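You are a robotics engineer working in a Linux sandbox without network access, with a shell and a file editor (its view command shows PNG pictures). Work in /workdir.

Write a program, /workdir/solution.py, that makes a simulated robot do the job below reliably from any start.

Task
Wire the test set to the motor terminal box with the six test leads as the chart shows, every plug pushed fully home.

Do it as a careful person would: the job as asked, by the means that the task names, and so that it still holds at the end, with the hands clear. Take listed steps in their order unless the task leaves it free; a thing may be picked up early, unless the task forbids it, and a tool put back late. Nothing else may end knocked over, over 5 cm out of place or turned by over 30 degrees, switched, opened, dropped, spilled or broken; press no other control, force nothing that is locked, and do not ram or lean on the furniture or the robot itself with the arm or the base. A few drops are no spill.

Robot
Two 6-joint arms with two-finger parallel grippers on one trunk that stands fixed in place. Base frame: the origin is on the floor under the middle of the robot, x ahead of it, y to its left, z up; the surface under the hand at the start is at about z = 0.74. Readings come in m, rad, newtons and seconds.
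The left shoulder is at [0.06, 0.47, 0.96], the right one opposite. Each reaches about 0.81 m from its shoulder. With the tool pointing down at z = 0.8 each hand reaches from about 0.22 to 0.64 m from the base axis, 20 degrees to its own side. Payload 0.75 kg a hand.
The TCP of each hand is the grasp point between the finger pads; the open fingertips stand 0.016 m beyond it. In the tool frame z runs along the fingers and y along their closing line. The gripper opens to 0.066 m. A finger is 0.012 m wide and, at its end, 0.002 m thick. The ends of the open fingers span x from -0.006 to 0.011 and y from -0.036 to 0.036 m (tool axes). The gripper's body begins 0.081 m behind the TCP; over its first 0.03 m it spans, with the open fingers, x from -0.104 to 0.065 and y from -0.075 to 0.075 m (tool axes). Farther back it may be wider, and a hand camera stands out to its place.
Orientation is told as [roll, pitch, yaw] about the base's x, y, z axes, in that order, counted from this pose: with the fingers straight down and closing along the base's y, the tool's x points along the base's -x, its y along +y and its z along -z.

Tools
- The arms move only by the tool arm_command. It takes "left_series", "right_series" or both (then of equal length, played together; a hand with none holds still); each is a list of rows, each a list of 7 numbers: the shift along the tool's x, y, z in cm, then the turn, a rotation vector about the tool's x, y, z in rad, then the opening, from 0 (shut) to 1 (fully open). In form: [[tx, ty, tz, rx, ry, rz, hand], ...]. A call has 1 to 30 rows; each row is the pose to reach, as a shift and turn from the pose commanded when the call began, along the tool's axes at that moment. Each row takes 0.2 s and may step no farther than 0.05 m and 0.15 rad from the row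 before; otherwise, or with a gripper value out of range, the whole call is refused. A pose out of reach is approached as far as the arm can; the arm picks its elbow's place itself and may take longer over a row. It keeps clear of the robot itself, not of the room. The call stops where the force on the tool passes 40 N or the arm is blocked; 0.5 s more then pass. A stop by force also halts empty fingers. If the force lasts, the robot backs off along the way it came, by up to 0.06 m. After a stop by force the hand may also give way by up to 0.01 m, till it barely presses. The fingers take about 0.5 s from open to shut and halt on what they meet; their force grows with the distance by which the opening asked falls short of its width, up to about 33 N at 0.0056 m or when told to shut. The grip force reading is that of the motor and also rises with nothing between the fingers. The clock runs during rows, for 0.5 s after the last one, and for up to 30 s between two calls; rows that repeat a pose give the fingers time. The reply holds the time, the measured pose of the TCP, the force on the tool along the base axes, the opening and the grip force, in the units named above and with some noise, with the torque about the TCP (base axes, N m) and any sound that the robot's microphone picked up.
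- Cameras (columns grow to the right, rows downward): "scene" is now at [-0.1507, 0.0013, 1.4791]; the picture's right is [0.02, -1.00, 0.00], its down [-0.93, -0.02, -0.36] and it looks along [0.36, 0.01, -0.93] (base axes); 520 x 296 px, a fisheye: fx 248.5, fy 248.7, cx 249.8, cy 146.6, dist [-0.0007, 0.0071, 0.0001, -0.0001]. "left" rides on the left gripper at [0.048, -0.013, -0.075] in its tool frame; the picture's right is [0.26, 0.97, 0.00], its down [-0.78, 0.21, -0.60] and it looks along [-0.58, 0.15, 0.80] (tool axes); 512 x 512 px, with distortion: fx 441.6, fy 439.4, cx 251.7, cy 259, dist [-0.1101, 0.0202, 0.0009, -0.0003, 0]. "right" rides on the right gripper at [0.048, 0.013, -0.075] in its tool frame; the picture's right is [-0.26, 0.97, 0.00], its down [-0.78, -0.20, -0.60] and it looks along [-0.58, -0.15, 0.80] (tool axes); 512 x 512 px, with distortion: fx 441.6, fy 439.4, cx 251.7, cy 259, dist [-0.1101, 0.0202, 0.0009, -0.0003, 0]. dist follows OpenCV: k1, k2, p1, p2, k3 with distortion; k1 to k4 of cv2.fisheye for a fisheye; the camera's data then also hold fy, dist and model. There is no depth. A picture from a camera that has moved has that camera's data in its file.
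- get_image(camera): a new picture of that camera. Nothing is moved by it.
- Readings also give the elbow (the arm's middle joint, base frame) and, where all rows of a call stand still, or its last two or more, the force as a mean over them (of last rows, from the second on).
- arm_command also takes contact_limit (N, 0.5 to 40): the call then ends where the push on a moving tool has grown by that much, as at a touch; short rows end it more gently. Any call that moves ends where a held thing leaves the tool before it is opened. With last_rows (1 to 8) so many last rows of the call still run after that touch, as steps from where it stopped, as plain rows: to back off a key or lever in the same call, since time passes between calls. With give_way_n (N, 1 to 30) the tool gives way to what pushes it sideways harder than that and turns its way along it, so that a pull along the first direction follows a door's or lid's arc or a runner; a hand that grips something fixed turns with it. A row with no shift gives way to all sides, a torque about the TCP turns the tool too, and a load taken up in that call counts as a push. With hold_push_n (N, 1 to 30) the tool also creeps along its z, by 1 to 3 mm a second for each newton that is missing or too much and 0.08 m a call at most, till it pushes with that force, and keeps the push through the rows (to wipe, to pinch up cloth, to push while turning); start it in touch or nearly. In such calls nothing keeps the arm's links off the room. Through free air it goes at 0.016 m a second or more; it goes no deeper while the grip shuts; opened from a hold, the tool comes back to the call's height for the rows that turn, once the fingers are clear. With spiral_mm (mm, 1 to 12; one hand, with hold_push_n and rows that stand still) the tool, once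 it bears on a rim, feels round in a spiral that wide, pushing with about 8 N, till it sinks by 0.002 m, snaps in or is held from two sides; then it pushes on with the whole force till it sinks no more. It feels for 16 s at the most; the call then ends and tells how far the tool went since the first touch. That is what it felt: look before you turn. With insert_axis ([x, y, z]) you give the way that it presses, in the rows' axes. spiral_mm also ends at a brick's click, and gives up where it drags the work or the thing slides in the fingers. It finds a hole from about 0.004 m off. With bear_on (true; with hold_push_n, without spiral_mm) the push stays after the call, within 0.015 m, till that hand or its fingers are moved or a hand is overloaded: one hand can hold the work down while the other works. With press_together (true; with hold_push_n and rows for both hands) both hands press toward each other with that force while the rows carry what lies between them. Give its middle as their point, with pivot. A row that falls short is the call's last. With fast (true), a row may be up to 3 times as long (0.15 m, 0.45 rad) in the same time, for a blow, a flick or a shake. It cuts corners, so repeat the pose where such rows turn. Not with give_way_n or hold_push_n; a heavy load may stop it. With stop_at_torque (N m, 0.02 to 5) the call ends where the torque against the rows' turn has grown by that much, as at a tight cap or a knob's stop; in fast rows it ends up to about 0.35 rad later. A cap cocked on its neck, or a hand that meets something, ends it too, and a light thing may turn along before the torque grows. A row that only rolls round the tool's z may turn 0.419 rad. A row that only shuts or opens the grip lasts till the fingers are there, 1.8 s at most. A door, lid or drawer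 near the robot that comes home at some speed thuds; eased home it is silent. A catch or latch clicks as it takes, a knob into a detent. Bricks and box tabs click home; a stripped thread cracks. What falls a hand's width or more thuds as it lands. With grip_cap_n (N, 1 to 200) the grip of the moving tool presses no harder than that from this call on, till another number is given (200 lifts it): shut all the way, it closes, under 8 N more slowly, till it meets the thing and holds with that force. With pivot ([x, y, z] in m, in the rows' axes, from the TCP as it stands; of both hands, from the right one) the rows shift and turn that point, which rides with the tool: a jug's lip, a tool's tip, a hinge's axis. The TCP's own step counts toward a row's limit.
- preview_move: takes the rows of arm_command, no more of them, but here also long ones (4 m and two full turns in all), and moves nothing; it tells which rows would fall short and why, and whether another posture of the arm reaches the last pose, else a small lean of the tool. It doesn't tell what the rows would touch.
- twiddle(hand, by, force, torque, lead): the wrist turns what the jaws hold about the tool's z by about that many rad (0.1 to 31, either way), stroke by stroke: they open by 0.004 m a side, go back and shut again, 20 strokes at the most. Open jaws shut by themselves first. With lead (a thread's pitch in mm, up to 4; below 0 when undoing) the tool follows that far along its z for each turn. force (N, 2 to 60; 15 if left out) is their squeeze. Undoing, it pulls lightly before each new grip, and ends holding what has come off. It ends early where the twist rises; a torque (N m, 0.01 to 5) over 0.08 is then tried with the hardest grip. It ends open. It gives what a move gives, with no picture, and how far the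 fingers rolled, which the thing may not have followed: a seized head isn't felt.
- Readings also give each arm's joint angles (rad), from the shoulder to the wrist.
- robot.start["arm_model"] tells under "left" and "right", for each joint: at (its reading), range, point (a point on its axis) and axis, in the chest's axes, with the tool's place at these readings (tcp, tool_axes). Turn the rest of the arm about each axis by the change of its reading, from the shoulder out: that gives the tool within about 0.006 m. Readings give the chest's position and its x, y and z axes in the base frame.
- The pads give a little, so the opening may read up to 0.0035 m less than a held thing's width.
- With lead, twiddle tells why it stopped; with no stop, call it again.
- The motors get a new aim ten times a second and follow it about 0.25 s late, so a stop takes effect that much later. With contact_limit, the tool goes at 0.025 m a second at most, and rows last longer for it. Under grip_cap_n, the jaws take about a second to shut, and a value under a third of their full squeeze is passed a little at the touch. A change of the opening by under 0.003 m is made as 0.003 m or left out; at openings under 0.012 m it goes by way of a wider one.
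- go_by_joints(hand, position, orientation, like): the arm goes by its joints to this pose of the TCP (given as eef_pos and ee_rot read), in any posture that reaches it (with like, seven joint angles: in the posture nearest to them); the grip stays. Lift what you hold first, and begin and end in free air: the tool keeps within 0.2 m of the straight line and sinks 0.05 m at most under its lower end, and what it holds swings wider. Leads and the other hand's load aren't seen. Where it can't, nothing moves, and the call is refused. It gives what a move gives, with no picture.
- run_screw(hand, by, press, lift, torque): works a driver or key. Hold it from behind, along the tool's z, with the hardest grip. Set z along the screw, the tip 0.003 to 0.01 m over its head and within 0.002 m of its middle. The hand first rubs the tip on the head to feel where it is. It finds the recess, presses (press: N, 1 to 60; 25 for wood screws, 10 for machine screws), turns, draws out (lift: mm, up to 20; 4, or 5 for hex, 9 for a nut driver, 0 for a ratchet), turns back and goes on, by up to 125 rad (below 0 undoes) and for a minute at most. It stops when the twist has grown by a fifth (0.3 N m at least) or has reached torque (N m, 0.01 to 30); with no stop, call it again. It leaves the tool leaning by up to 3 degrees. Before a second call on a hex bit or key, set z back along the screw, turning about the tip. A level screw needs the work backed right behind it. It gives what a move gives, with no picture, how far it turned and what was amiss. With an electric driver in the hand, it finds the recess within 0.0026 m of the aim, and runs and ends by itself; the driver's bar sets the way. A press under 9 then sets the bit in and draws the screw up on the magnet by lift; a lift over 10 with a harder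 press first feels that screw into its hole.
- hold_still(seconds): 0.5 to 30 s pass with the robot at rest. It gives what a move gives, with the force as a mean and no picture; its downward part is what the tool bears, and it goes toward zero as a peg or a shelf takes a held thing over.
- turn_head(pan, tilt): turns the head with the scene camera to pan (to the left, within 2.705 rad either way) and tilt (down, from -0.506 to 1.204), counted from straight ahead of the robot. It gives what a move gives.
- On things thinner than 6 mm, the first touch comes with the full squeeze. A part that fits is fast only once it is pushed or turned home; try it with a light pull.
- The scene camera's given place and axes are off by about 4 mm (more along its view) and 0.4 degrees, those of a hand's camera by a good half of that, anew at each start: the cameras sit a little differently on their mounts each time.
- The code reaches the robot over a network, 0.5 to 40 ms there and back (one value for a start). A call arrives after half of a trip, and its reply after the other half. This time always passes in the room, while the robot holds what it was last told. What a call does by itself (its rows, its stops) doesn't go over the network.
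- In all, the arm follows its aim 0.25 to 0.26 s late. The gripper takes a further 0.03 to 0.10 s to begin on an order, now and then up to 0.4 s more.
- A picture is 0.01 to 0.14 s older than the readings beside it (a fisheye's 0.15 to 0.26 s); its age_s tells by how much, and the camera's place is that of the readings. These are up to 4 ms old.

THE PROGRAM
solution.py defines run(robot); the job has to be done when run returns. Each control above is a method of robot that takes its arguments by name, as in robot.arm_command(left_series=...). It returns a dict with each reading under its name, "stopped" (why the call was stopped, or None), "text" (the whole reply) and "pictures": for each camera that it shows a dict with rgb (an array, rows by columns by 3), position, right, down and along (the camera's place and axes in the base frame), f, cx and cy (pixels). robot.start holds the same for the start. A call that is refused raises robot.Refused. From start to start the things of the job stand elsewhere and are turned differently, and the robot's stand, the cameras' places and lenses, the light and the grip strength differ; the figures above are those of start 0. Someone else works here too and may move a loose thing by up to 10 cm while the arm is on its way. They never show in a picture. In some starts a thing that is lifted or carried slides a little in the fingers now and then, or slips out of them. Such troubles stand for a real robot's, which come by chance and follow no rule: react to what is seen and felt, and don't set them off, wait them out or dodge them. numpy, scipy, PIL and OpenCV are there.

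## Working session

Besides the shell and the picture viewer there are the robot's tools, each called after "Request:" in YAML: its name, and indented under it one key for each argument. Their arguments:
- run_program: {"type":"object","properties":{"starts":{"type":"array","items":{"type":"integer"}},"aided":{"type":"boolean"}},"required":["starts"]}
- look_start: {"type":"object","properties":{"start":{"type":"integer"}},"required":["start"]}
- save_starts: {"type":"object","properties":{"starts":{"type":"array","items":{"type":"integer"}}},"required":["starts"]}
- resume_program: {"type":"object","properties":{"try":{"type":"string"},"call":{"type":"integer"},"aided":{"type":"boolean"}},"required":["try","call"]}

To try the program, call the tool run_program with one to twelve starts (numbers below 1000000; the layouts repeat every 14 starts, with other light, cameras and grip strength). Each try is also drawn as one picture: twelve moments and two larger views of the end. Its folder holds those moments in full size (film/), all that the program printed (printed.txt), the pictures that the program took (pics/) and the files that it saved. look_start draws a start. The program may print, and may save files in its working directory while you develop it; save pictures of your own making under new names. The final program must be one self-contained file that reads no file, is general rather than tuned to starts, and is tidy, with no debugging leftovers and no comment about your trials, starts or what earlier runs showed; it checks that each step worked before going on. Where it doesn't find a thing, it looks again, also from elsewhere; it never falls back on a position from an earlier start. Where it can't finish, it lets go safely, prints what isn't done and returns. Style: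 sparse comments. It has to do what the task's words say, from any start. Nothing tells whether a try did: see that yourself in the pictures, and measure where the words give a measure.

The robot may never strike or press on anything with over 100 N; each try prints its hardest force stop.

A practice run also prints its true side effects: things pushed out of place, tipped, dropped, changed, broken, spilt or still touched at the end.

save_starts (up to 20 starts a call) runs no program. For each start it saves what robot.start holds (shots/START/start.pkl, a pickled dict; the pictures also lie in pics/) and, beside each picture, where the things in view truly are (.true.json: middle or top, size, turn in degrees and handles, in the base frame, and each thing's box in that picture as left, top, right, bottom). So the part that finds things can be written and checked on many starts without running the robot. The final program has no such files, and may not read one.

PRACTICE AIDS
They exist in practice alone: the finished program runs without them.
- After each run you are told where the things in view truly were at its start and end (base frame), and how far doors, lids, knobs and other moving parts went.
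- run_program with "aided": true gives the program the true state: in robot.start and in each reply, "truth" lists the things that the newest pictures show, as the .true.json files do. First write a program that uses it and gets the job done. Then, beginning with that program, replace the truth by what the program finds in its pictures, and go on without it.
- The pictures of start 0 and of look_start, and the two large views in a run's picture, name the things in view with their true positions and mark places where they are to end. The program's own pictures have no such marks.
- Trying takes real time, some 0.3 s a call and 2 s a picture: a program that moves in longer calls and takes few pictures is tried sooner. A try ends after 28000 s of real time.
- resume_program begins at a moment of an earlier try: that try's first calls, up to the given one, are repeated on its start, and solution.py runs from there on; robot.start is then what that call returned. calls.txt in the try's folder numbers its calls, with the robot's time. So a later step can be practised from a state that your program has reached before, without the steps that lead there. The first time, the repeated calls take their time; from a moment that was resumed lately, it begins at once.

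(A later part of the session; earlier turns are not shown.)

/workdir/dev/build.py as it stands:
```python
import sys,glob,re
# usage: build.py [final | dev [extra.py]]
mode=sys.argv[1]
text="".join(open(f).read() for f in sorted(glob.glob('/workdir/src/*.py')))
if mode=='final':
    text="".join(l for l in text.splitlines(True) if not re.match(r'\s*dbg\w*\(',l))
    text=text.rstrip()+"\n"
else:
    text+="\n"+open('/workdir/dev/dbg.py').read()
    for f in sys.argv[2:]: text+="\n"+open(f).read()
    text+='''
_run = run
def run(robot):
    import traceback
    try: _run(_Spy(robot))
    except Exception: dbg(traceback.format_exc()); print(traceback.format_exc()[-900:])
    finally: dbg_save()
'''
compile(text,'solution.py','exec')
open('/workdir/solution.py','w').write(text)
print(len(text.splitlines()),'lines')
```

```bash
cd /workdir && cp -r src /tmp/src_037 && python dev/build.py final && python /tmp/lint.py; python -m pyflakes solution.py 2>&1 | head; grep -n "dbg\|truth\|open(\|pickle\|_EV\|ECHO" solution.py; grep -n "#" solution.py | grep -v "# ---" ; cat /tmp/lint.py; sed -n 1,280p solution.py
```

```text
1985 lines
longest [(169, 1268), (164, 396), (163, 1100), (161, 1323), (160, 1549), (153, 1068)] 17
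[(1980, 'print(f"Not done: the {colour} lead is not fully home at both ends.")'), (1982, 'print(f"Not done: {setback}.")')]
python3.13: No module named pyflakes
17:# Panel frame: origin mid socket row, x into the box, y to the left, z up.
22:# Plug frame: origin mid body, x towards the pin, z up.
385:            # A soft lens shows dark rings smaller than they are.
1399:            # From so far off, a panel tells too little about the joints.
import ast,re,collections
src=open('/workdir/solution.py').read(); t=ast.parse(src)
words=collections.Counter(re.findall(r'[A-Za-z_]\w*',src))
for n in ast.walk(t):
    if isinstance(n,(ast.FunctionDef,ast.ClassDef)) and words[n.name]<2 and not n.name.startswith('__'): print('unused def',n.name)
for n in t.body:
    if isinstance(n,ast.Assign):
        for x in ast.walk(n.targets[0]):
            if isinstance(x,ast.Name) and words[x.id]<2: print('unused const',x.id)
    if isinstance(n,(ast.Import,ast.ImportFrom)):
        for a in n.names:
            if words[(a.asname or a.name)]<2: print('unused import',a.name)
loads={n.attr for n in ast.walk(t) if isinstance(n,ast.Attribute) and isinstance(n.ctx,ast.Load)}
for n in ast.walk(t):
    if isinstance(n,ast.Attribute) and isinstance(n.ctx,ast.Store) and n.attr not in loads: print('unread attr',n.attr,n.lineno)
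for f in ast.walk(t):
    if isinstance(f,ast.FunctionDef):
        L={n.id for n in ast.walk(f) if isinstance(n,ast.Name) and isinstance(n.ctx,ast.Load)}
        S={n.id for n in ast.walk(f) if isinstance(n,ast.Name) and isinstance(n.ctx,ast.Store)}|{a.arg for a in f.args.args}
        u=S-L-{'_','self'}
        if u: print('unused local',f.name,u)
print('longest',sorted(((len(l),i+1) for i,l in enumerate(src.split('\n'))),reverse=True)[:6], sum(len(l)>140 for l in src.split('\n')))
print([ (i+1,l.strip()) for i,l in enumerate(src.split('\n')) if re.search(r'dbg|truth|open\(|print\(|TODO|start \d',l)])
"""Wire the test set to the motor terminal box as the hook-up chart shows."""
import contextlib
import copy
import functools
import itertools

import cv2
import numpy as np
from scipy import ndimage as ndi
from scipy.optimize import least_squares, linear_sum_assignment
from scipy.spatial.transform import Rotation

TABLE = 0.74
SIDE = {"left": 1, "right": -1}
JAW = 0.066

# Panel frame: origin mid socket row, x into the box, y to the left, z up.
SOCKET_STEP, SOCKET_HEIGHT, RING = 0.038, 0.055, 0.010
FACE_HALF, FACE_TOP, FACE_BOTTOM = 0.119, 0.064, 0.049
BOX_HALF, BOX_HEIGHT, BOX_DEPTH = 0.125, 0.125, 0.125

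# Plug frame: origin mid body, x towards the pin, z up.
BODY_HALF, BODY_RADIUS, PIN_END, PIN_RADIUS, BOOT_END = 0.016, 0.0064, 0.033, 0.0017, -0.0285
HOME = PIN_END - BODY_HALF

rad = np.radians


class Setback(Exception):
    """A step did not work out; the job may try it another way."""


class Snag(Setback):
    """The hand was held back, or has caught a cable."""


class Impasse(Setback):
    """Trying again at once would not help."""


# ---------------------------------------------------------------- geometry

def pose(position=(0, 0, 0), rotation=None):
    T = np.eye(4)
    T[:3, 3] = position
    if rotation is not None:
        T[:3, :3] = rotation
    return T


def tidy(T):
    return pose(T[:3, 3], Rotation.from_matrix(T[:3, :3]).as_matrix())


def inv(T):
    return pose(-T[:3, :3].T @ T[:3, 3], T[:3, :3].T)


def apply(T, points):
    return np.asarray(points, float) @ T[:3, :3].T + T[:3, 3]


def turn(vector):
    return cv2.Rodrigues(np.array(vector, float))[0]


def turn_of(R):
    return Rotation.from_matrix(R[:3, :3]).as_rotvec()


def nudge(x):
    return pose(x[:3], turn(x[3:6]))


def gap(A, B):
    """Shift and turn from pose A to pose B, in the outer axes."""
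    return np.r_[B[:3, 3] - A[:3, 3], turn_of(B[:3, :3] @ A[:3, :3].T)]


def blend(A, B, share):
    d = gap(A, B) * share
    return pose(A[:3, 3] + d[:3], turn(d[3:]) @ A[:3, :3])


def shifted(T, shift):
    return pose(T[:3, 3] + shift, T[:3, :3])


def flat(x, y, z, yaw):
    return pose((x, y, z), turn((0, 0, yaw)))


def yaw_of(T):
    return np.arctan2(T[1, 0], T[0, 0])


def wrap(angle):
    return (angle + np.pi) % (2 * np.pi) - np.pi


DOWN = np.diag([-1.0, 1.0, -1.0])


def tool_axes(lean, yaw=0.0, roll=0.0):
    """Fingers down, then leaning so that they point ahead, then rolled and yawed."""
    return turn((0, 0, yaw)) @ turn((roll, 0, 0)) @ turn((0, -lean, 0)) @ DOWN


# ---------------------------------------------------------------- pictures

class View:
    """A picture with its lens and the camera's pose."""

    def __init__(self, data):
        self.rgb = np.asarray(data["rgb"])[..., :3].astype(np.float32)
        axes = np.array([data["right"], data["down"], data["along"]], float).T
        self.told = pose(data["position"], Rotation.from_matrix(axes).as_matrix())
        self.pose = self.told
        self.K = np.array([[data["f"], 0, data["cx"]], [0, data.get("fy", data["f"]), data["cy"]], [0, 0, 1.0]])
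        self.dist = np.array(data.get("dist", np.zeros(5)), float)
        self.fisheye = data.get("model") == "fisheye"
        self.free = np.ones(self.rgb.shape[:2], np.float32)

    def lens(self, X):
        depth = np.maximum(X[..., 2], 1e-3)
        x, y, k = X[..., 0] / depth, X[..., 1] / depth, self.dist
        r2 = x * x + y * y
        if self.fisheye:
            r = np.sqrt(r2) + 1e-9
            t = np.arctan(r)
            g = t * np.polyval([k[3], k[2], k[1], k[0], 1], t * t) / r
            u, v = x * g, y * g
        else:
            g = np.polyval([k[4], k[1], k[0], 1], np.minimum(r2, 2))
            u = x * g + 2 * k[2] * x * y + k[3] * np.minimum(r2 + 2 * x * x, 6)
            v = y * g + 2 * k[3] * x * y + k[2] * np.minimum(r2 + 2 * y * y, 6)
        return np.stack([u * self.K[0, 0] + self.K[0, 2], v * self.K[1, 1] + self.K[1, 2]], -1)

    def pixels(self, points):
        return self.lens(apply(inv(self.pose), points))

    def rays(self, uv):
        n = cv2.undistortPointsIter(np.asarray(uv, float).reshape(-1, 1, 2), self.K, self.dist, None, None, (3, 20, 1e-6))
        return np.c_[n.reshape(-1, 2), np.ones(len(n))]


def sample(image, uv):
    uv = np.clip(uv, -1e4, 1e4).astype(np.float32)
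    if uv.ndim == 2:
        return sample(image, uv[None])[0]
    return cv2.remap(image, uv[..., 0], uv[..., 1], cv2.INTER_LINEAR)


def blur(image, sigma):
    return cv2.GaussianBlur(image, (0, 0), sigma)


def correlate(image, template, mask=None):
    score = cv2.matchTemplate(image, template, cv2.TM_CCOEFF_NORMED, mask=mask)
    score[~np.isfinite(score) | (np.abs(score) > 1.01)] = 0
    return score


def peak_offset(before, at, after):
    return np.clip(0.5 * (before - after) / np.minimum(before - 2 * at + after, -1e-9), -1, 1)


def peak(score):
    """Column, row and height of the highest value, to a fraction of a cell."""
    r, c = np.unravel_index(score.argmax(), score.shape)
    dc = peak_offset(*score[r, c - 1:c + 2]) if 0 < c < score.shape[1] - 1 else 0
    dr = peak_offset(*score[r - 1:r + 2, c]) if 0 < r < score.shape[0] - 1 else 0
    return c + dc, r + dr, score[r, c]


# ---------------------------------------------------------------- fitting models to pictures

def solve_pose(view, T, points, found, normals, prior, spread, about, noise=1.0):
    """Robustly move T (thing in the camera frame) till its points lie on the lines found.

    spread tells how far T may stray from the prior, along and around the axes of the frame `about`.
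    """
    def residuals(M):
        stray = gap(np.eye(4), inv(about) @ M @ inv(prior) @ about)
        return ((view.lens(apply(M, points)) - found) * normals).sum(1) / noise, stray / spread

    T, prior, about = (tidy(M) for M in (T, prior, about))
    moves = [about @ nudge(step) @ inv(about) for step in np.eye(6) * 1e-5]
    for width in (8, 4, 2, 1, 1, 1):
        miss, stray = residuals(T)
        r = np.r_[miss, stray]
        J = np.array([np.concatenate(residuals(M @ T)) - r for M in moves]).T / 1e-5
        weight = np.r_[1 / (1 + (miss / width) ** 2), np.ones(6)]
        T = about @ nudge(-np.linalg.solve(J.T * weight @ J, J.T * weight @ r)) @ inv(about) @ T
    return T, np.abs(residuals(T)[0]) * noise


def outline(view, T, corners, spacing=3.0):
    """Points along the silhouette of a convex solid, with their outward normals in the picture."""
    uv = view.lens(apply(T, corners))
    ring = cv2.convexHull(uv.astype(np.float32), returnPoints=False).ravel()
    ring = np.r_[ring, ring[0]]
    steps = np.diff(uv[ring], axis=0)
    run = np.r_[0, np.cumsum(np.linalg.norm(steps, axis=1) + 1e-9)]
    at = np.arange(spacing / 2, run[-1], spacing)
    points = np.stack([np.interp(at, run, corners[ring, k]) for k in range(3)], 1)
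    side = steps[np.searchsorted(run, at) - 1]
    normals = np.c_[side[:, 1], -side[:, 0]] / np.linalg.norm(side, axis=1, keepdims=True)
    normals *= np.sign(((view.lens(apply(T, points)) - uv.mean(0)) * normals).sum(1, keepdims=True))
    return points, normals


def find_edges(free, image, uv, normals, reach, polarity=0):
    """The strongest edge within reach along each normal: its place and strength (0 where hidden).

    polarity 1 asks for an edge that gets darker outward, -1 for brighter, 0 for any change of colour.
    """
    step = max(0.5, reach / 16)
    offsets = np.arange(-reach - 2 * step, reach + 2.1 * step, step)
    line = uv[:, None] + normals[:, None] * offsets[None, :, None]
    along = normals[:, None, ::-1] * [1, -1]
    profile = sum(sample(image, line + k * along) for k in (-1, 0, 1)) / 3
    slope = ndi.gaussian_filter1d(profile, max(1.0, 0.8 / step), axis=1, order=1) / step
    slope = np.maximum(-polarity * slope, 0) if polarity else np.sqrt((slope ** 2).mean(2))
    seen = sample(free, line) > 0.99
    rated = slope * np.exp(-0.5 * (offsets / reach) ** 2) * seen
    crest = (slope[:, 1:-1] >= slope[:, :-2]) & (slope[:, 1:-1] >= slope[:, 2:])
    k = (rated[:, 1:-1] * crest).argmax(1) + 1
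    i = np.arange(len(k))
    shift = offsets[k] + step * peak_offset(slope[i, k - 1], slope[i, k], slope[i, k + 1])
    usable = crest[i, k - 1] & seen[i, k - 1] & seen[i, k + 1] & seen[:, len(offsets) // 2]
    return uv + normals * shift[:, None], slope[i, k] * usable


def finger_corners(side, opening, back=-0.045):
    """The wedge of one finger in the tool frame."""
    points = []
    for z in np.linspace(0.0165, back, 5):
        up = 0.0165 - z
        for x in (0.0069 + 0.195 * up, -0.0036 - 0.39 * up):
            points += [(x, side * (opening / 2 + out), z) for out in (0.115 * up, 0.0012 + 0.46 * up)]
    return np.array(points)


def not_hidden(view, T, solids, margin=3):
    """A mask of what these convex solids, at pose T in the camera frame, leave to be seen."""
    mask = np.zeros(view.free.shape, np.uint8)
    for corners in solids:
        cv2.fillConvexPoly(mask, cv2.convexHull(view.lens(apply(T, corners)).round().astype(np.int32)), 1)
    return 1 - cv2.dilate(mask, np.ones((2 * margin + 1,) * 2, np.uint8)).astype(np.float32)


def hide_fingers(view, mount, opening, margin=3, sides=(1, -1)):
    root = np.array([(0.0145, 0.006, -0.03), (0.0145, 0.045, -0.03), (-0.01, 0.045, -0.03), (0.02, 0.008, -0.05), (-0.02, 0.04, -0.05)])
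    solids = [finger_corners(side, opening) for side in sides] + [(root + (0, opening / 2, 0)) * (1, side, 1) for side in sides]
    view.free = not_hidden(view, inv(mount), solids, margin)


def fit_mount(views, mount, opening):
    """Where the camera really sits on its hand, from the fingertips in these pictures; also the share of their outline found."""
    view, prior, fits = views[0], inv(mount), []
    image = np.mean([np.log(v.rgb.mean(2) + 20) for v in views], 0) * 100
    for shift in itertools.product((0, -0.004, 0.004), (0, -0.004, 0.004), [0]):
        T = shifted(prior, shift)
        for reach in (20, 10, 4, 2):
            parts = [outline(view, T, finger_corners(side, opening), 2.0) for side in (1, -1)]
            points, normals = (np.vstack(x) for x in zip(*parts))
            uv = view.lens(apply(T, points))
            found, strength = find_edges(np.ones_like(view.free), image, uv, normals, reach, -1)
            shown = (points[:, 2] > -0.004) & (np.abs(uv - np.array(image.shape[::-1]) / 2).max(1) < 0.48 * len(image))
            keep = shown & (strength > 2)
            if keep.sum() < 60:
                break
            T, miss = solve_pose(view, T, points[keep], found[keep], normals[keep], prior, np.r_[[0.003] * 3, [2e-4] * 3], np.eye(4))
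        else:
            fits.append((inv(T), (strength[keep] * (miss < 1.5)).sum() / shown.sum(), (miss < 1.5).sum() / shown.sum()))
    return max(fits, key=lambda fit: fit[1], default=(mount, 0, 0))[::2]


# ---------------------------------------------------------------- the two socket panels
```

Request:
run_program:
  starts: [500,501,502,503,504,505,506,507,508,509,510,511]

```text
start 500: the program ran to its end; ended at 1484 s after 1365 calls; force stops 0; side effects: none; picture: runs/038_start500/film.png
truly, at the start (base frame, m): blue test lead middle [0.459, 0.425, 0.743]; blue plug middle [0.599, 0.444, 0.746], turned -69.0 degrees; white test lead middle [0.345, 0.288, 0.743]; white plug middle [0.48, 0.308, 0.746], turned -96.0 degrees; white plug middle [0.473, 0.241, 0.746], turned -96.0 degrees; red test lead middle [0.36, 0.155, 0.743]; red plug middle [0.499, 0.181, 0.746], turned -93.0 degrees; red plug middle [0.495, 0.113, 0.746], turned -93.0 degrees; black test lead middle [0.358, 0.013, 0.743]; black plug middle [0.495, 0.018, 0.746], turned -102.0 degrees; black plug middle [0.481, -0.049, 0.746], turned -104.0 degrees; yellow test lead middle [0.36, -0.095, 0.743]; yellow plug middle [0.495, -0.136, 0.746], turned -121.0 degrees; yellow plug middle [0.46, -0.194, 0.746], turned -121.0 degrees; green test lead middle [0.369, -0.388, 0.743]; green plug middle [0.488, -0.32, 0.746], turned -75.0 degrees
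truly, at the end (base frame, m): blue test lead middle [0.419, 0.054, 0.774]; blue plug middle [0.527, -0.104, 0.795], turned -90.0 degrees; white test lead middle [0.424, -0.024, 0.774]; white plug middle [0.527, 0.128, 0.795], turned -90.0 degrees; white plug middle [0.527, -0.18, 0.795], turned -90.0 degrees; red test lead middle [0.421, 0.128, 0.765]; red plug middle [0.527, -0.028, 0.795], turned -90.0 degrees; black test lead middle [0.41, -0.025, 0.764]; black plug middle [0.527, 0.09, 0.795], turned -90.0 degrees; black plug middle [0.527, -0.142, 0.795], turned -90.0 degrees; yellow test lead middle [0.405, 0.128, 0.765]; yellow plug middle [0.527, 0.01, 0.795], turned -90.0 degrees; green test lead middle [0.408, 0.047, 0.768]; green plug middle [0.527, -0.066, 0.795], turned -90.0 degrees

start 501: the program ran to its end; ended at 1296 s after 1193 calls; force stops 0; side effects: none; picture: runs/038_start501/film.png
truly, at the start (base frame, m): blue test lead middle [0.284, 0.259, 0.743]; blue plug middle [0.416, 0.311, 0.746], turned -83.0 degrees; blue plug middle [0.424, 0.243, 0.746], turned -83.0 degrees; white test lead middle [0.477, 0.355, 0.743]; white plug middle [0.604, 0.303, 0.746], turned -126.0 degrees; white plug middle [0.563, 0.249, 0.746], turned -126.0 degrees; red test lead middle [0.311, 0.003, 0.743]; red plug middle [0.441, 0.062, 0.746], turned -80.0 degrees; red plug middle [0.45, -0.004, 0.746], turned -82.0 degrees; black test lead middle [0.317, -0.095, 0.745]; black plug middle [0.45, -0.112, 0.746], turned -115.0 degrees; black plug middle [0.415, -0.205, 0.746], turned -132.0 degrees; yellow test lead middle [0.349, -0.18, 0.743]; yellow plug middle [0.489, -0.161, 0.746], turned -103.0 degrees; yellow plug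 middle [0.48, -0.228, 0.746], turned -94.0 degrees; green test lead middle [0.428, -0.376, 0.743]
truly, at the end (base frame, m): blue test lead middle [0.418, -0.05, 0.771]; blue plug middle [0.527, 0.104, 0.795], turned -90.0 degrees; blue plug middle [0.527, -0.204, 0.795], turned -90.0 degrees; white test lead middle [0.424, -0.123, 0.776]; white plug middle [0.527, 0.028, 0.795], turned -90.0 degrees; red test lead middle [0.42, 0.027, 0.765]; black test lead middle [0.418, -0.108, 0.764]; black plug middle [0.527, -0.01, 0.795], turned -92.0 degrees; black plug middle [0.527, -0.242, 0.795], turned -90.0 degrees; yellow test lead middle [0.41, 0.004, 0.766]; yellow plug middle [0.527, -0.09, 0.795], turned -90.0 degrees; green test lead middle [0.408, -0.055, 0.772]; green plug middle [0.527, 0.066, 0.795], turned -90.0 degrees; green plug middle [0.527, -0.166, 0.795], turned -90.0 degrees

start 502: the program ran to its end; ended at 1351 s after 1290 calls; force stops 0; side effects: none; picture: runs/038_start502/film.png
truly, at the start (base frame, m): blue test lead middle [0.385, 0.406, 0.743]; blue plug middle [0.521, 0.366, 0.746], turned -121.0 degrees; blue plug middle [0.486, 0.307, 0.746], turned -121.0 degrees; white test lead middle [0.303, 0.147, 0.743]; white plug middle [0.396, 0.248, 0.746], turned -57.0 degrees; white plug middle [0.433, 0.191, 0.746], turned -57.0 degrees; red test lead middle [0.337, 0.006, 0.743]; red plug middle [0.463, 0.069, 0.746], turned -77.0 degrees; black test lead middle [0.348, -0.154, 0.743]; black plug middle [0.456, -0.07, 0.746], turned -66.0 degrees; black plug middle [0.482, -0.133, 0.746], turned -67.0 degrees; yellow test lead middle [0.289, -0.258, 0.743]; yellow plug middle [0.415, -0.215,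 0.746], turned -84.0 degrees; yellow plug middle [0.436, -0.273, 0.746], turned -85.0 degrees; green test lead middle [0.39, -0.43, 0.743]; green plug middle [0.491, -0.339, 0.746], turned -62.0 degrees
truly, at the end (base frame, m): blue test lead middle [0.418, 0.002, 0.771]; blue plug middle [0.527, -0.154, 0.795], turned -90.0 degrees; white test lead middle [0.424, -0.078, 0.771]; white plug middle [0.527, 0.078, 0.795], turned -90.0 degrees; white plug middle [0.526, -0.23, 0.795], turned -90.0 degrees; red test lead middle [0.42, 0.075, 0.765]; red plug middle [0.527, -0.078, 0.795], turned -90.0 degrees; black test lead middle [0.414, -0.078, 0.76]; black plug middle [0.527, 0.04, 0.795], turned -90.0 degrees; black plug middle [0.527, -0.192, 0.795], turned -90.0 degrees; yellow test lead middle [0.404, 0.074, 0.766]; yellow plug middle [0.527, -0.04, 0.795], turned -90.0 degrees; green test lead middle [0.409, -0.002, 0.769]; green plug middle [0.527, 0.116, 0.795], turned -90.0 degrees; green plug middle [0.527, -0.116, 0.795], turned -90.0 degrees

start 503: the program ran to its end; ended at 1380 s after 1249 calls; force stops 0; side effects: none; picture: runs/038_start503/film.png
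truly, at the start (base frame, m): blue test lead middle [0.362, 0.439, 0.743]; blue plug middle [0.493, 0.491, 0.746], turned -82.0 degrees; blue plug middle [0.502, 0.423, 0.746], turned -82.0 degrees; white test lead middle [0.372, 0.287, 0.747]; white plug middle [0.499, 0.332, 0.746], turned -83.0 degrees; red test lead middle [0.29, 0.233, 0.743]; red plug middle [0.431, 0.242, 0.746], turned -100.0 degrees; red plug middle [0.419, 0.175, 0.746], turned -100.0 degrees; black test lead middle [0.277, -0.015, 0.744]; black plug middle [0.38, 0.073, 0.746], turned -63.0 degrees; black plug middle [0.411, 0.014, 0.746], turned -66.0 degrees; yellow test lead middle [0.278, -0.07, 0.744]; yellow plug middle [0.417, -0.053, 0.746], turned -93.0 degrees; yellow plug middle [0.411, -0.12, 0.746], turned -104.0 degrees; green test lead middle [0.359, -0.13, 0.743]; green plug middle [0.496, -0.136, 0.746], turned -109.0 degrees
truly, at the end (base frame, m): blue test lead middle [0.418, 0.101, 0.778]; blue plug middle [0.527, -0.054, 0.795], turned -90.0 degrees; white test lead middle [0.423, 0.026, 0.777]; red test lead middle [0.419, 0.181, 0.77]; red plug middle [0.527, 0.022, 0.795], turned -90.0 degrees; black test lead middle [0.41, 0.027, 0.765]; black plug middle [0.527, 0.14, 0.795], turned -90.0 degrees; black plug middle [0.527, -0.092, 0.795], turned -90.0 degrees; yellow test lead middle [0.405, 0.177, 0.765]; yellow plug middle [0.527, 0.06, 0.795], turned -90.0 degrees; green test lead middle [0.41, 0.087, 0.768]; green plug middle [0.527, -0.016, 0.795], turned -90.0 degrees

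start 504: the program ran to its end; ended at 1523 s after 1420 calls; force stops 0; side effects: none; picture: runs/038_start504/film.png
truly, at the start (base frame, m): blue test lead middle [0.419, 0.464, 0.743]; blue plug middle [0.55, 0.411, 0.746], turned -126.0 degrees; blue plug middle [0.51, 0.356, 0.746], turned -126.0 degrees; white test lead middle [0.389, 0.308, 0.743]; white plug middle [0.515, 0.254, 0.746], turned -128.0 degrees; white plug middle [0.474, 0.2, 0.746], turned -127.0 degrees; red test lead middle [0.358, 0.106, 0.743]; red plug middle [0.498, 0.088, 0.746], turned -111.0 degrees; red plug middle [0.474, 0.025, 0.746], turned -111.0 degrees; black test lead middle [0.294, -0.044, 0.743]; black plug middle [0.43, -0.025, 0.746], turned -96.0 degrees; black plug middle [0.423, -0.092, 0.746], turned -96.0 degrees; yellow test lead middle [0.36, -0.27, 0.743]; yellow plug middle [0.468, -0.179, 0.746], turned -64.0 degrees; yellow plug middle [0.498, -0.24, 0.746], turned -64.0 degrees; green test lead middle [0.387, -0.379, 0.743]
truly, at the end (base frame, m): blue test lead middle [0.418, 0.002, 0.773]; white test lead middle [0.424, -0.074, 0.774]; white plug middle [0.527, 0.078, 0.795], turned -90.0 degrees; red test lead middle [0.42, 0.076, 0.766]; red plug middle [0.527, -0.078, 0.795], turned -90.0 degrees; black test lead middle [0.41, -0.073, 0.764]; black plug middle [0.527, -0.192, 0.795], turned -90.0 degrees; yellow test lead middle [0.404, 0.074, 0.766]; yellow plug middle [0.527, -0.04, 0.795], turned -90.0 degrees; green test lead middle [0.411, -0.012, 0.768]; green plug middle [0.527, -0.116, 0.795], turned -90.0 degrees

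start 505: the program ran to its end; ended at 1370 s after 1266 calls; force stops 0; side effects: none; picture: runs/038_start505/film.png
truly, at the start (base frame, m): blue test lead middle [0.357, 0.414, 0.743]; blue plug middle [0.495, 0.383, 0.746], turned -116.0 degrees; blue plug middle [0.464, 0.322, 0.746], turned -117.0 degrees; white test lead middle [0.302, 0.255, 0.743]; white plug middle [0.438, 0.27, 0.746], turned -98.0 degrees; white plug middle [0.428, 0.202, 0.746], turned -98.0 degrees; red test lead middle [0.3, 0.006, 0.743]; red plug middle [0.411, 0.094, 0.746], turned -65.0 degrees; red plug middle [0.439, 0.032, 0.746], turned -66.0 degrees; black test lead middle [0.355, -0.119, 0.743]; black plug middle [0.479, -0.058, 0.746], turned -79.0 degrees; black plug middle [0.49, -0.125, 0.746], turned -75.0 degrees; yellow test lead middle [0.307, -0.173, 0.744]; yellow plug middle [0.44, -0.196, 0.747], turned -107.0 degrees; yellow plug middle [0.421, -0.266, 0.746], turned -118.0 degrees; green test lead middle [0.443, -0.352, 0.743]
truly, at the end (base frame, m): blue test lead middle [0.418, 0.0, 0.772]; blue plug middle [0.527, -0.154, 0.795], turned -90.0 degrees; white test lead middle [0.424, -0.075, 0.774]; white plug middle [0.527, 0.078, 0.795], turned -90.0 degrees; red test lead middle [0.42, 0.077, 0.766]; red plug middle [0.527, -0.078, 0.795], turned -90.0 degrees; black test lead middle [0.41, -0.076, 0.765]; black plug middle [0.527, 0.04, 0.795], turned -90.0 degrees; black plug middle [0.527, -0.192, 0.795], turned -90.0 degrees; yellow test lead middle [0.404, 0.074, 0.766]; yellow plug middle [0.527, -0.04, 0.795], turned -90.0 degrees; green test lead middle [0.408, -0.001, 0.77]; green plug middle [0.527, 0.116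, 0.795], turned -90.0 degrees; green plug middle [0.527, -0.116, 0.795], turned -90.0 degrees

start 506: the program ran to its end; ended at 1434 s after 1313 calls; force stops 0; side effects: none; picture: runs/038_start506/film.png
truly, at the start (base frame, m): blue test lead middle [0.436, 0.383, 0.743]; blue plug middle [0.566, 0.414, 0.746], turned -89.0 degrees; blue plug middle [0.579, 0.346, 0.746], turned -99.0 degrees; white test lead middle [0.365, 0.284, 0.743]; white plug middle [0.5, 0.261, 0.746], turned -117.0 degrees; white plug middle [0.471, 0.199, 0.746], turned -116.0 degrees; red test lead middle [0.296, 0.034, 0.743]; red plug middle [0.428, 0.083, 0.746], turned -83.0 degrees; red plug middle [0.436, 0.016, 0.746], turned -83.0 degrees; black test lead middle [0.299, -0.113, 0.743]; black plug middle [0.428, -0.069, 0.746], turned -85.0 degrees; black plug middle [0.434, -0.137, 0.746], turned -86.0 degrees; yellow test lead middle [0.339, -0.211, 0.743]; yellow plug middle [0.479, -0.193, 0.746], turned -97.0 degrees; yellow plug middle [0.47, -0.261, 0.746], turned -97.0 degrees; green test lead middle [0.394, -0.353, 0.743]
truly, at the end (base frame, m): blue test lead middle [0.418, 0.001, 0.772]; white test lead middle [0.424, -0.074, 0.774]; white plug middle [0.527, 0.078, 0.795], turned -90.0 degrees; red test lead middle [0.42, 0.077, 0.766]; red plug middle [0.527, -0.078, 0.795], turned -90.0 degrees; black test lead middle [0.41, -0.073, 0.765]; black plug middle [0.527, -0.192, 0.795], turned -90.0 degrees; yellow test lead middle [0.404, 0.079, 0.766]; yellow plug middle [0.527, -0.04, 0.795], turned -90.0 degrees; green test lead middle [0.408, -0.001, 0.77]; green plug middle [0.527, -0.116, 0.795], turned -90.0 degrees

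start 507: the program ran to its end; ended at 1394 s after 1276 calls; force stops 0; side effects: none; picture: runs/038_start507/film.png
truly, at the start (base frame, m): blue test lead middle [0.412, 0.282, 0.743]; blue plug middle [0.548, 0.32, 0.746], turned -89.0 degrees; blue plug middle [0.55, 0.252, 0.746], turned -89.0 degrees; white test lead middle [0.347, 0.123, 0.743]; white plug middle [0.457, 0.199, 0.746], turned -73.0 degrees; white plug middle [0.484, 0.137, 0.746], turned -71.0 degrees; red test lead middle [0.342, 0.082, 0.744]; red plug middle [0.483, 0.093, 0.747], turned -93.0 degrees; red plug middle [0.471, 0.027, 0.746], turned -100.0 degrees; black test lead middle [0.311, -0.066, 0.743]; black plug middle [0.442, -0.104, 0.746], turned -120.0 degrees; black plug middle [0.408, -0.163, 0.746], turned -121.0 degrees; yellow test lead middle [0.361, -0.151, 0.743]; yellow plug middle [0.497, -0.19, 0.746], turned -120.0 degrees; yellow plug middle [0.463, -0.249, 0.746], turned -120.0 degrees; green test lead middle [0.298, -0.445, 0.743]
truly, at the end (base frame, m): blue test lead middle [0.419, -0.049, 0.769]; blue plug middle [0.527, 0.104, 0.795], turned -90.0 degrees; blue plug middle [0.527, -0.204, 0.795], turned -90.0 degrees; white test lead middle [0.424, -0.124, 0.771]; white plug middle [0.527, 0.028, 0.795], turned -90.0 degrees; red test lead middle [0.42, 0.024, 0.765]; black test lead middle [0.417, -0.107, 0.763]; black plug middle [0.527, -0.01, 0.795], turned -90.0 degrees; yellow test lead middle [0.458, 0.005, 0.783]; yellow plug middle [0.527, -0.09, 0.795], turned -90.0 degrees; green test lead middle [0.409, -0.049, 0.767]; green plug middle [0.526, 0.066, 0.795], turned -90.0 degrees; green plug middle [0.527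, -0.166, 0.795], turned -90.0 degrees

start 508: the program ran to its end; ended at 1369 s after 1217 calls; force stops 0; side effects: none; picture: runs/038_start508/film.png
truly, at the start (base frame, m): blue test lead middle [0.374, 0.438, 0.743]; blue plug middle [0.503, 0.495, 0.746], turned -80.0 degrees; blue plug middle [0.515, 0.427, 0.746], turned -80.0 degrees; white test lead middle [0.459, 0.386, 0.743]; white plug middle [0.584, 0.433, 0.746], turned -125.0 degrees; white plug middle [0.546, 0.377, 0.746], turned -125.0 degrees; red test lead middle [0.351, 0.292, 0.743]; red plug middle [0.484, 0.243, 0.746], turned -124.0 degrees; red plug middle [0.446, 0.187, 0.746], turned -124.0 degrees; black test lead middle [0.328, -0.047, 0.743]; black plug middle [0.426, 0.049, 0.746], turned -59.0 degrees; black plug middle [0.46, -0.01, 0.746], turned -59.0 degrees; yellow test lead middle [0.271, -0.146, 0.743]; yellow plug middle [0.364, -0.04, 0.746], turned -55.0 degrees; yellow plug middle [0.403, -0.095, 0.746], turned -55.0 degrees; green test lead middle [0.257, -0.272, 0.743]
truly, at the end (base frame, m): blue test lead middle [0.416, 0.104, 0.779]; blue plug middle [0.527, -0.054, 0.795], turned -91.0 degrees; white test lead middle [0.447, 0.049, 0.786]; white plug middle [0.527, -0.13, 0.795], turned -145.0 degrees; red test lead middle [0.432, 0.16, 0.772]; red plug middle [0.527, 0.022, 0.795], turned -90.0 degrees; black test lead middle [0.411, 0.029, 0.764]; black plug middle [0.527, 0.14, 0.795], turned -90.0 degrees; black plug middle [0.527, -0.092, 0.795], turned -90.0 degrees; yellow test lead middle [0.424, 0.164, 0.771]; yellow plug middle [0.527, 0.06, 0.795], turned -90.0 degrees; green test lead middle [0.414, 0.081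, 0.769]; green plug middle [0.527, -0.016, 0.795], turned -90.0 degrees

start 509: the program ran to its end; ended at 1337 s after 1231 calls; force stops 0; side effects: none; picture: runs/038_start509/film.png
truly, at the start (base frame, m): blue test lead middle [0.345, 0.311, 0.743]; blue plug middle [0.482, 0.276, 0.746], turned -90.0 degrees; white test lead middle [0.359, 0.119, 0.743]; white plug middle [0.477, 0.188, 0.746], turned -74.0 degrees; white plug middle [0.496, 0.122, 0.746], turned -74.0 degrees; red test lead middle [0.323, -0.032, 0.743]; red plug middle [0.444, 0.041, 0.746], turned -73.0 degrees; red plug middle [0.464, -0.024, 0.746], turned -73.0 degrees; black test lead middle [0.313, -0.153, 0.743]; black plug middle [0.442, -0.1, 0.746], turned -84.0 degrees; black plug middle [0.445, -0.165, 0.747], turned -81.0 degrees; yellow test lead middle [0.352, -0.201, 0.743]; yellow plug middle [0.492, -0.21, 0.746], turned -106.0 degrees; yellow plug middle [0.473, -0.273, 0.746], turned -114.0 degrees; green test lead middle [0.332, -0.355, 0.743]; green plug middle [0.468, -0.338, 0.746], turned -97.0 degrees
truly, at the end (base frame, m): blue test lead middle [0.42, -0.05, 0.768]; blue plug middle [0.527, 0.104, 0.795], turned -90.0 degrees; blue plug middle [0.527, -0.204, 0.795], turned -90.0 degrees; white test lead middle [0.429, -0.125, 0.766]; white plug middle [0.527, 0.028, 0.795], turned -90.0 degrees; red test lead middle [0.42, 0.027, 0.766]; black test lead middle [0.45, -0.086, 0.778]; black plug middle [0.527, -0.01, 0.795], turned -90.0 degrees; black plug middle [0.527, -0.242, 0.795], turned -91.0 degrees; yellow test lead middle [0.44, 0.019, 0.786]; yellow plug middle [0.527, 0.142, 0.795], turned 91.0 degrees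; yellow plug middle [0.527, -0.09, 0.795], turned -90.0 degrees; green test lead middle [0.409, -0.049, 0.769]; green plug middle [0.527, 0.066, 0.795], turned -90.0 degrees; green plug middle [0.527, -0.166, 0.795], turned -90.0 degrees

start 510: the program ran to its end; ended at 1277 s after 1182 calls; force stops 0; side effects: none; picture: runs/038_start510/film.png
truly, at the start (base frame, m): blue test lead middle [0.345, 0.373, 0.743]; blue plug middle [0.486, 0.377, 0.746], turned -102.0 degrees; blue plug middle [0.471, 0.311, 0.746], turned -102.0 degrees; white test lead middle [0.329, 0.166, 0.743]; white plug middle [0.435, 0.25, 0.746], turned -64.0 degrees; white plug middle [0.465, 0.189, 0.746], turned -65.0 degrees; red test lead middle [0.357, 0.066, 0.743]; red plug middle [0.48, 0.137, 0.746], turned -75.0 degrees; red plug middle [0.498, 0.071, 0.746], turned -74.0 degrees; black test lead middle [0.302, 0.036, 0.744]; black plug middle [0.436, 0.008, 0.747], turned -110.0 degrees; black plug middle [0.406, -0.053, 0.746], turned -117.0 degrees; yellow test lead middle [0.294, -0.282, 0.743]; yellow plug middle [0.379, -0.169, 0.746], turned -51.0 degrees; yellow plug middle [0.422, -0.222, 0.746], turned -51.0 degrees; green test lead middle [0.402, -0.343, 0.743]
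truly, at the end (base frame, m): blue test lead middle [0.418, 0.0, 0.774]; white test lead middle [0.424, -0.075, 0.773]; white plug middle [0.527, 0.078, 0.795], turned -90.0 degrees; red test lead middle [0.419, 0.078, 0.766]; red plug middle [0.527, -0.078, 0.795], turned -91.0 degrees; black test lead middle [0.41, -0.075, 0.764]; black plug middle [0.527, 0.04, 0.795], turned -90.0 degrees; black plug middle [0.527, -0.192, 0.795], turned -90.0 degrees; yellow test lead middle [0.404, 0.074, 0.766]; yellow plug middle [0.527, -0.04, 0.795], turned -90.0 degrees; green test lead middle [0.409, -0.004, 0.768]; green plug middle [0.527, 0.116, 0.795], turned -90.0 degrees; green plug middle [0.527, -0.116, 0.795], turned -90.0 degrees

start 511: the program ran to its end; ended at 1387 s after 1273 calls; force stops 1, the hardest at 40 N; side effects: none; picture: runs/038_start511/film.png
truly, at the start (base frame, m): blue test lead middle [0.437, 0.295, 0.744]; blue plug middle [0.56, 0.351, 0.746], turned -71.0 degrees; blue plug middle [0.582, 0.286, 0.746], turned -71.0 degrees; white test lead middle [0.379, 0.271, 0.743]; white plug middle [0.512, 0.239, 0.746], turned -118.0 degrees; white plug middle [0.48, 0.178, 0.746], turned -118.0 degrees; red test lead middle [0.352, -0.011, 0.742]; red plug middle [0.464, 0.046, 0.746], turned -60.0 degrees; red plug middle [0.498, -0.013, 0.746], turned -60.0 degrees; black test lead middle [0.285, -0.136, 0.745]; black plug middle [0.408, -0.075, 0.746], turned -78.0 degrees; black plug middle [0.422, -0.141, 0.746], turned -79.0 degrees; yellow test lead middle [0.275, -0.196, 0.743]; yellow plug middle [0.411, -0.23, 0.746], turned -113.0 degrees; yellow plug middle [0.38, -0.292, 0.746], turned -119.0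 degrees; green test lead middle [0.446, -0.43, 0.743]
truly, at the end (base frame, m): blue test lead middle [0.418, -0.047, 0.772]; blue plug middle [0.527, 0.104, 0.795], turned -90.0 degrees; blue plug middle [0.527, -0.204, 0.795], turned -90.0 degrees; white test lead middle [0.424, -0.124, 0.772]; white plug middle [0.527, 0.028, 0.795], turned -90.0 degrees; red test lead middle [0.421, 0.033, 0.766]; black test lead middle [0.411, -0.123, 0.764]; black plug middle [0.527, -0.01, 0.795], turned -90.0 degrees; yellow test lead middle [0.404, 0.024, 0.766]; yellow plug middle [0.527, -0.09, 0.795], turned -90.0 degrees; green test lead middle [0.408, -0.051, 0.771]; green plug middle [0.527, 0.066, 0.795], turned -90.0 degrees; green plug middle [0.527, -0.166, 0.795], turned -90.0 degrees
```

```bash
cd /workdir && for d in runs/038_*; do echo $d printed=$(wc -c < $d/printed.txt) same=$(cmp -s $d/solution.py solution.py && echo yes || echo no) pics=$(ls $d/pics/*.png | wc -l) thud=$(grep -ci "thud" $d/calls.txt) left=$(grep -ci "left the tool\|leaves the tool\|slipped" $d/calls.txt); done; head -3 runs/038_start511/calls.txt | cut -c1-200; grep -i -n "40 N\|limit" runs/038_start511/calls.txt | cut -c1-250 | head -5; ls runs/038_start508/film runs/038_start508 ; ls runs/038_start508/pics | sort -n | tail -30 | tr '\n' ' '; echo; echo "dev runs 030-037: thuds / slips out of the fingers"; grep -il "thud" runs/03[0-7]*/log.txt; grep -h "!!" runs/03[67]*/log.txt | sed -e 's/^\[[0-9]*\] //' -e 's/red\|yellow\|blue\|green\|white\|black/C/' | sort | uniq -c
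```

```text
runs/038_start500 printed=0 same=yes pics=371 thud=0 left=0
runs/038_start501 printed=0 same=yes pics=336 thud=0 left=0
runs/038_start502 printed=0 same=yes pics=383 thud=0 left=0
runs/038_start503 printed=0 same=yes pics=346 thud=0 left=0
runs/038_start504 printed=0 same=yes pics=389 thud=0 left=0
runs/038_start505 printed=0 same=yes pics=348 thud=0 left=0
runs/038_start506 printed=0 same=yes pics=349 thud=0 left=0
runs/038_start507 printed=0 same=yes pics=372 thud=0 left=0
runs/038_start508 printed=0 same=yes pics=339 thud=0 left=0
runs/038_start509 printed=0 same=yes pics=339 thud=0 left=0
runs/038_start510 printed=0 same=yes pics=329 thud=0 left=0
runs/038_start511 printed=0 same=yes pics=349 thud=0 left=0
1 2.4 s arm_command
2 4.7 s arm_command
3 5.8 s turn_head
runs/038_start508:
calls.txt
film
film.png
pics
printed.txt
solution.py

runs/038_start508/film:
00_0s.png
01_48s.png
02_87s.png
03_142s.png
04_224s.png
05_345s.png
06_475s.png
07_659s.png
08_813s.png
09_1003s.png
10_1171s.png
11_1369s.png
1243_left.json 1243_left.png 1245_left.json 1245_left.png 1248_left.json 1248_left.png 1253_left.json 1253_left.png 1255_left.json 1255_left.png 1257_left.json 1257_left.png 1259_left.json 1259_left.png 1261_left.json 1261_left.png 1263_left.json 1263_left.png 1265_left.json 1265_left.png 1267_left.json 1267_left.png 1269_left.json 1269_left.png 1272_right.json 1272_right.png 1274_right.json 1274_right.png 1276_right.json 1276_right.png 
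dev runs 030-037: thuds / slips out of the fingers
runs/032_start268/log.txt
runs/033_start293/log.txt
runs/037_start431/log.txt
      3 !! setback another cable came up with the C plug
      3 !! setback the C plug sits askew in the fingers
      2 !! setback the fingers did not close on the C plug alone
      1 !! setback the fingers did not get down beside the C plug
      4 !! setback the left hand met something
      2 !! setback the right hand met something
```

View /workdir/runs/038_start508/film.png

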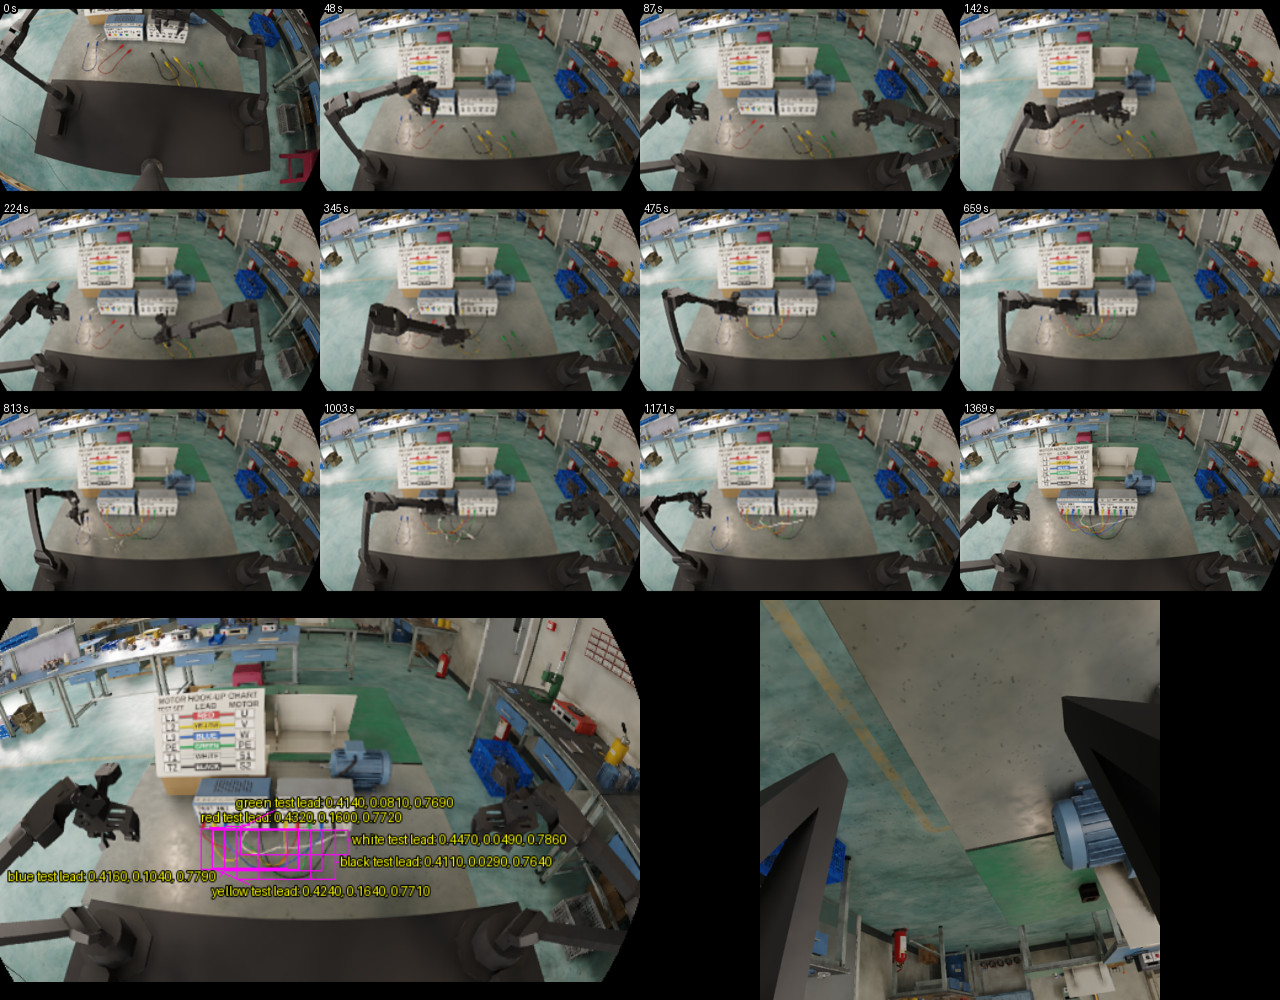

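```bash
cd /workdir && for r in 037_start431 033_start293 032_start268; do echo == $r; n=$(grep -n -i "thud" runs/$r/log.txt | head -1 | cut -d: -f1); grep -ci thud runs/$r/log.txt; head -n $((n+14)) runs/$r/log.txt | grep -v "track\|stride\|creep" | tail -14 | sed -e 's/q \[[^]]*\]//' | cut -c1-190; done
cat > dev/t86.py <<'E'
import glob,os,cv2,numpy as np
rows=[]
for d in sorted(glob.glob('/workdir/runs/038_*')):
    f=sorted([p for p in glob.glob(d+'/pics/*.png') if 'scene' not in p],key=lambda f:int(os.path.basename(f).split('_')[0]))
    last=cv2.imread(sorted(glob.glob(d+'/film/*.png'))[-1]); print(d,last.shape,len(f))
    rows.append((d[-3:],last))
ims=[]
for n,im in rows:
    h,w=im.shape[:2]; c=im[int(.15*h):int(.78*h),int(.2*w):int(.78*w)]
    c=cv2.resize(c,(500,int(500*c.shape[0]/c.shape[1])),interpolation=cv2.INTER_CUBIC); cv2.putText(c,n,(5,22),0,0.8,(255,0,255),2); ims.append(c)
cv2.imwrite('/workdir/dev/ends.png',np.vstack([np.hstack(ims[i:i+3]) for i in range(0,12,3)]))
E
python dev/t86.py | head -2
```

```text
== 037_start431
1
[417]   mv right [382.9 -90.7 799.6]  lag [-18.   20.1  15.8] F [ 8.4 -1.4 -3.5] op 0.0119 
[418]   mv right [382.1 -89.5 807.3]  lag [-20.9  21.5  16.1] F [ 9.4 -0.6 -3.6] op 0.0119 
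[419] held [   2.5    0.     1.3    4.  -217.8   -2.6] [0.6 1.  0.7] [0.7 1.  1. ] [0.78, 0.78, 0.51, 0.79, 0.78, 0.74]
[419] fouled 0
[420]   mv right [382.2 -90.8 826.6]  lag [-12.4  17.3  20.7] F [ 7.4 -0.5 -5.8] op 0.0119 
[421]   mv right [375.  -85.8 845. ]  lag [-15.9  19.9  23.9] F [ 1.7  0.8 -4.8] op 0.0119 
[422]   mv right [380.4 -64.1 845.4]  lag [ 5.2  7.1 25.1] F [-0.3  0.4 -3.8] op 0.0119  heard: thud
[423]   mv right [400.1 -51.5 844. ]  lag [ 5.7  7.1 27.3] F [-1.8  0.3 -4. ] op 0.0119 
[424]   mv right [420.6 -37.1 845.3]  lag [ 3.6  2.6 21.9] F [ 6.4  9.2 -2.3] op 0.0119 
[425]   mv right [441.  -24.  846.5]  lag [2.4 1.1 9.9] F [2.7 3.5 1.5] op 0.0119 
[426]   mv right [445.3 -18.5 826.2]  lag [ 7.7  5.4 13.7] F [-6.8 -7.9  0.6] op 0.0119 
[427]   mv right [449.2 -14.5 814.8]  lag [ 7.3  4.7 14.5] F [-6.9 -8.6  1.8] op 0.0119 
[428] held [-0.0025  0.0019 -0.0146 -0.07   -0.2443 -0.4839] [0.8 1.  1. ] [0.7 1.  1. ] [1.01, 1.0, 0.89, 1.01, 1.01, 1.01, 1.04]
[428] tip [-49.5  -3.    9. ] [-6.9 -8.6  1.8] True
== 033_start293
1
[245]   mv left [435.5 309.7 797.7]  lag [ 2.2 -4.8 11.6] F [ 4.3 -0.9 -5.3] op 0.0119 
[246]   mv left [429.9 306.  806.4]  lag [ 3.2 -3.9 10.9] F [ 4.9 -3.2 -4.7] op 0.0119 
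[247] held [  2.2  -0.2   0.3 -17.1  19.1 -11.5] [1.  0.9 1. ] [0.6 1.  1. ] [0.6, 0.71, 0.56]
[247] fouled 0
[248]   mv left [418.3 300.  827.2]  lag [ 1.9 -3.8 10.5] F [ 5.1 -3.2 -4.7] op 0.0119 
[249]   mv left [405.2 291.6 850. ]  lag [ 3.9 -4.8 11.1] F [ 0.9 -0.7  0.1] op 0 stopped in row 2 (left hand): the held thing left the tool; the commanded pose is now the measured one heard
[250]   mv left [425.6 274.9 852.8]  lag [ 5.7 -2.6  6.8] F [-5.3  3.9  1.1] op 0 
[250] !! setback the left hand met something
[251]   mv left [425.9 274.9 852.9]  lag [ 5.4 -2.6  6.7] F [-4.1  3.3  1.5] op 0.0241 
[252]   mv left [414.2 266.1 874.8]  lag [ 4.  -5.7 14.3] F [ 1.8 -0.6 -3.7] op 0.0241 
[253]   mv left [413.9 265.7 874.8]  lag [ 3.2 -2.2  9.3] F [ 0.7 -0.9 -0.1] op 0.0241 
[254]   mv left [413.6 270.1 888.4]  lag [ 6.3 -2.3 15.8] F [-0.4 -0.2 -4.2] op 0.0658 
[255] cand white [0.4513 0.3253 0.7464] 6.827 0.75
[255] cand white [0.5033 0.2653 0.7464] 5.655 0.8378
== 032_start268
1
[1050] fouled 0
[1051]   mv right [ 468.7 -408.6  824.2]  lag [ 5.8  3.3 14.9] F [ 3.9 -1.  -4.2] op 0.0119 
[1052]   mv right [ 465.  -407.3  849.2]  lag [ 8.1  3.7 16.6] F [-0.6 -0.7 -4. ] op 0.0119 
[1053]   mv right [ 438.8 -418.8  850.1]  lag [ 3.1 -1.4 10.2] F [ 6.8  2.2 -2.4] op 0.0119 
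[1054]   mv right [ 410.9 -428.4  850.3]  lag [ 3.3 -1.6  8.7] F [-0.4 -1.5 -0.9] op 0 stopped in row 2 (right hand): the held thing left the tool; the commanded pose is now the measured one
[1055]   mv right [ 403.5 -455.6  833.6]  lag [ 1.2 -2.   2. ] F [1.  0.9 3.1] op 0 
[1055] !! setback the right hand met something
[1056]   mv right [ 403.  -455.7  833.1]  lag [ 1.7 -1.9  2.5] F [1.  1.2 2.5] op 0.0241 
[1057]   mv right [ 397.9 -455.5  860.6]  lag [ 7.7  1.4 12.8] F [ 0.1 -0.2 -5.5] op 0.0241 
[1058]   mv right [ 393.  -456.2  871.8]  lag [ 6.7  0.8 10. ] F [ 0.4 -0.9 -3.1] op 0.0241 
[1059]   mv right [ 468.6 -346.3  886.7]  lag [5.4 2.1 8.7] F [-6.6 -1.9  0.1] op 0.0655 
[1060] cand green [ 0.528  -0.354   0.7464] -15.07 0.9236
[1060] plugs green [([528.0, -354.0], -15, 0.92)]
[1061]   mv right [ 348.4 -451.7  888.5]  lag [ 2.4 -1.5  5.3] F [ 5.1  1.3 -0.9] op 0.0655 
/workdir/runs/038_start500 (400, 640, 3) 369
/workdir/runs/038_start501 (400, 640, 3) 334
```

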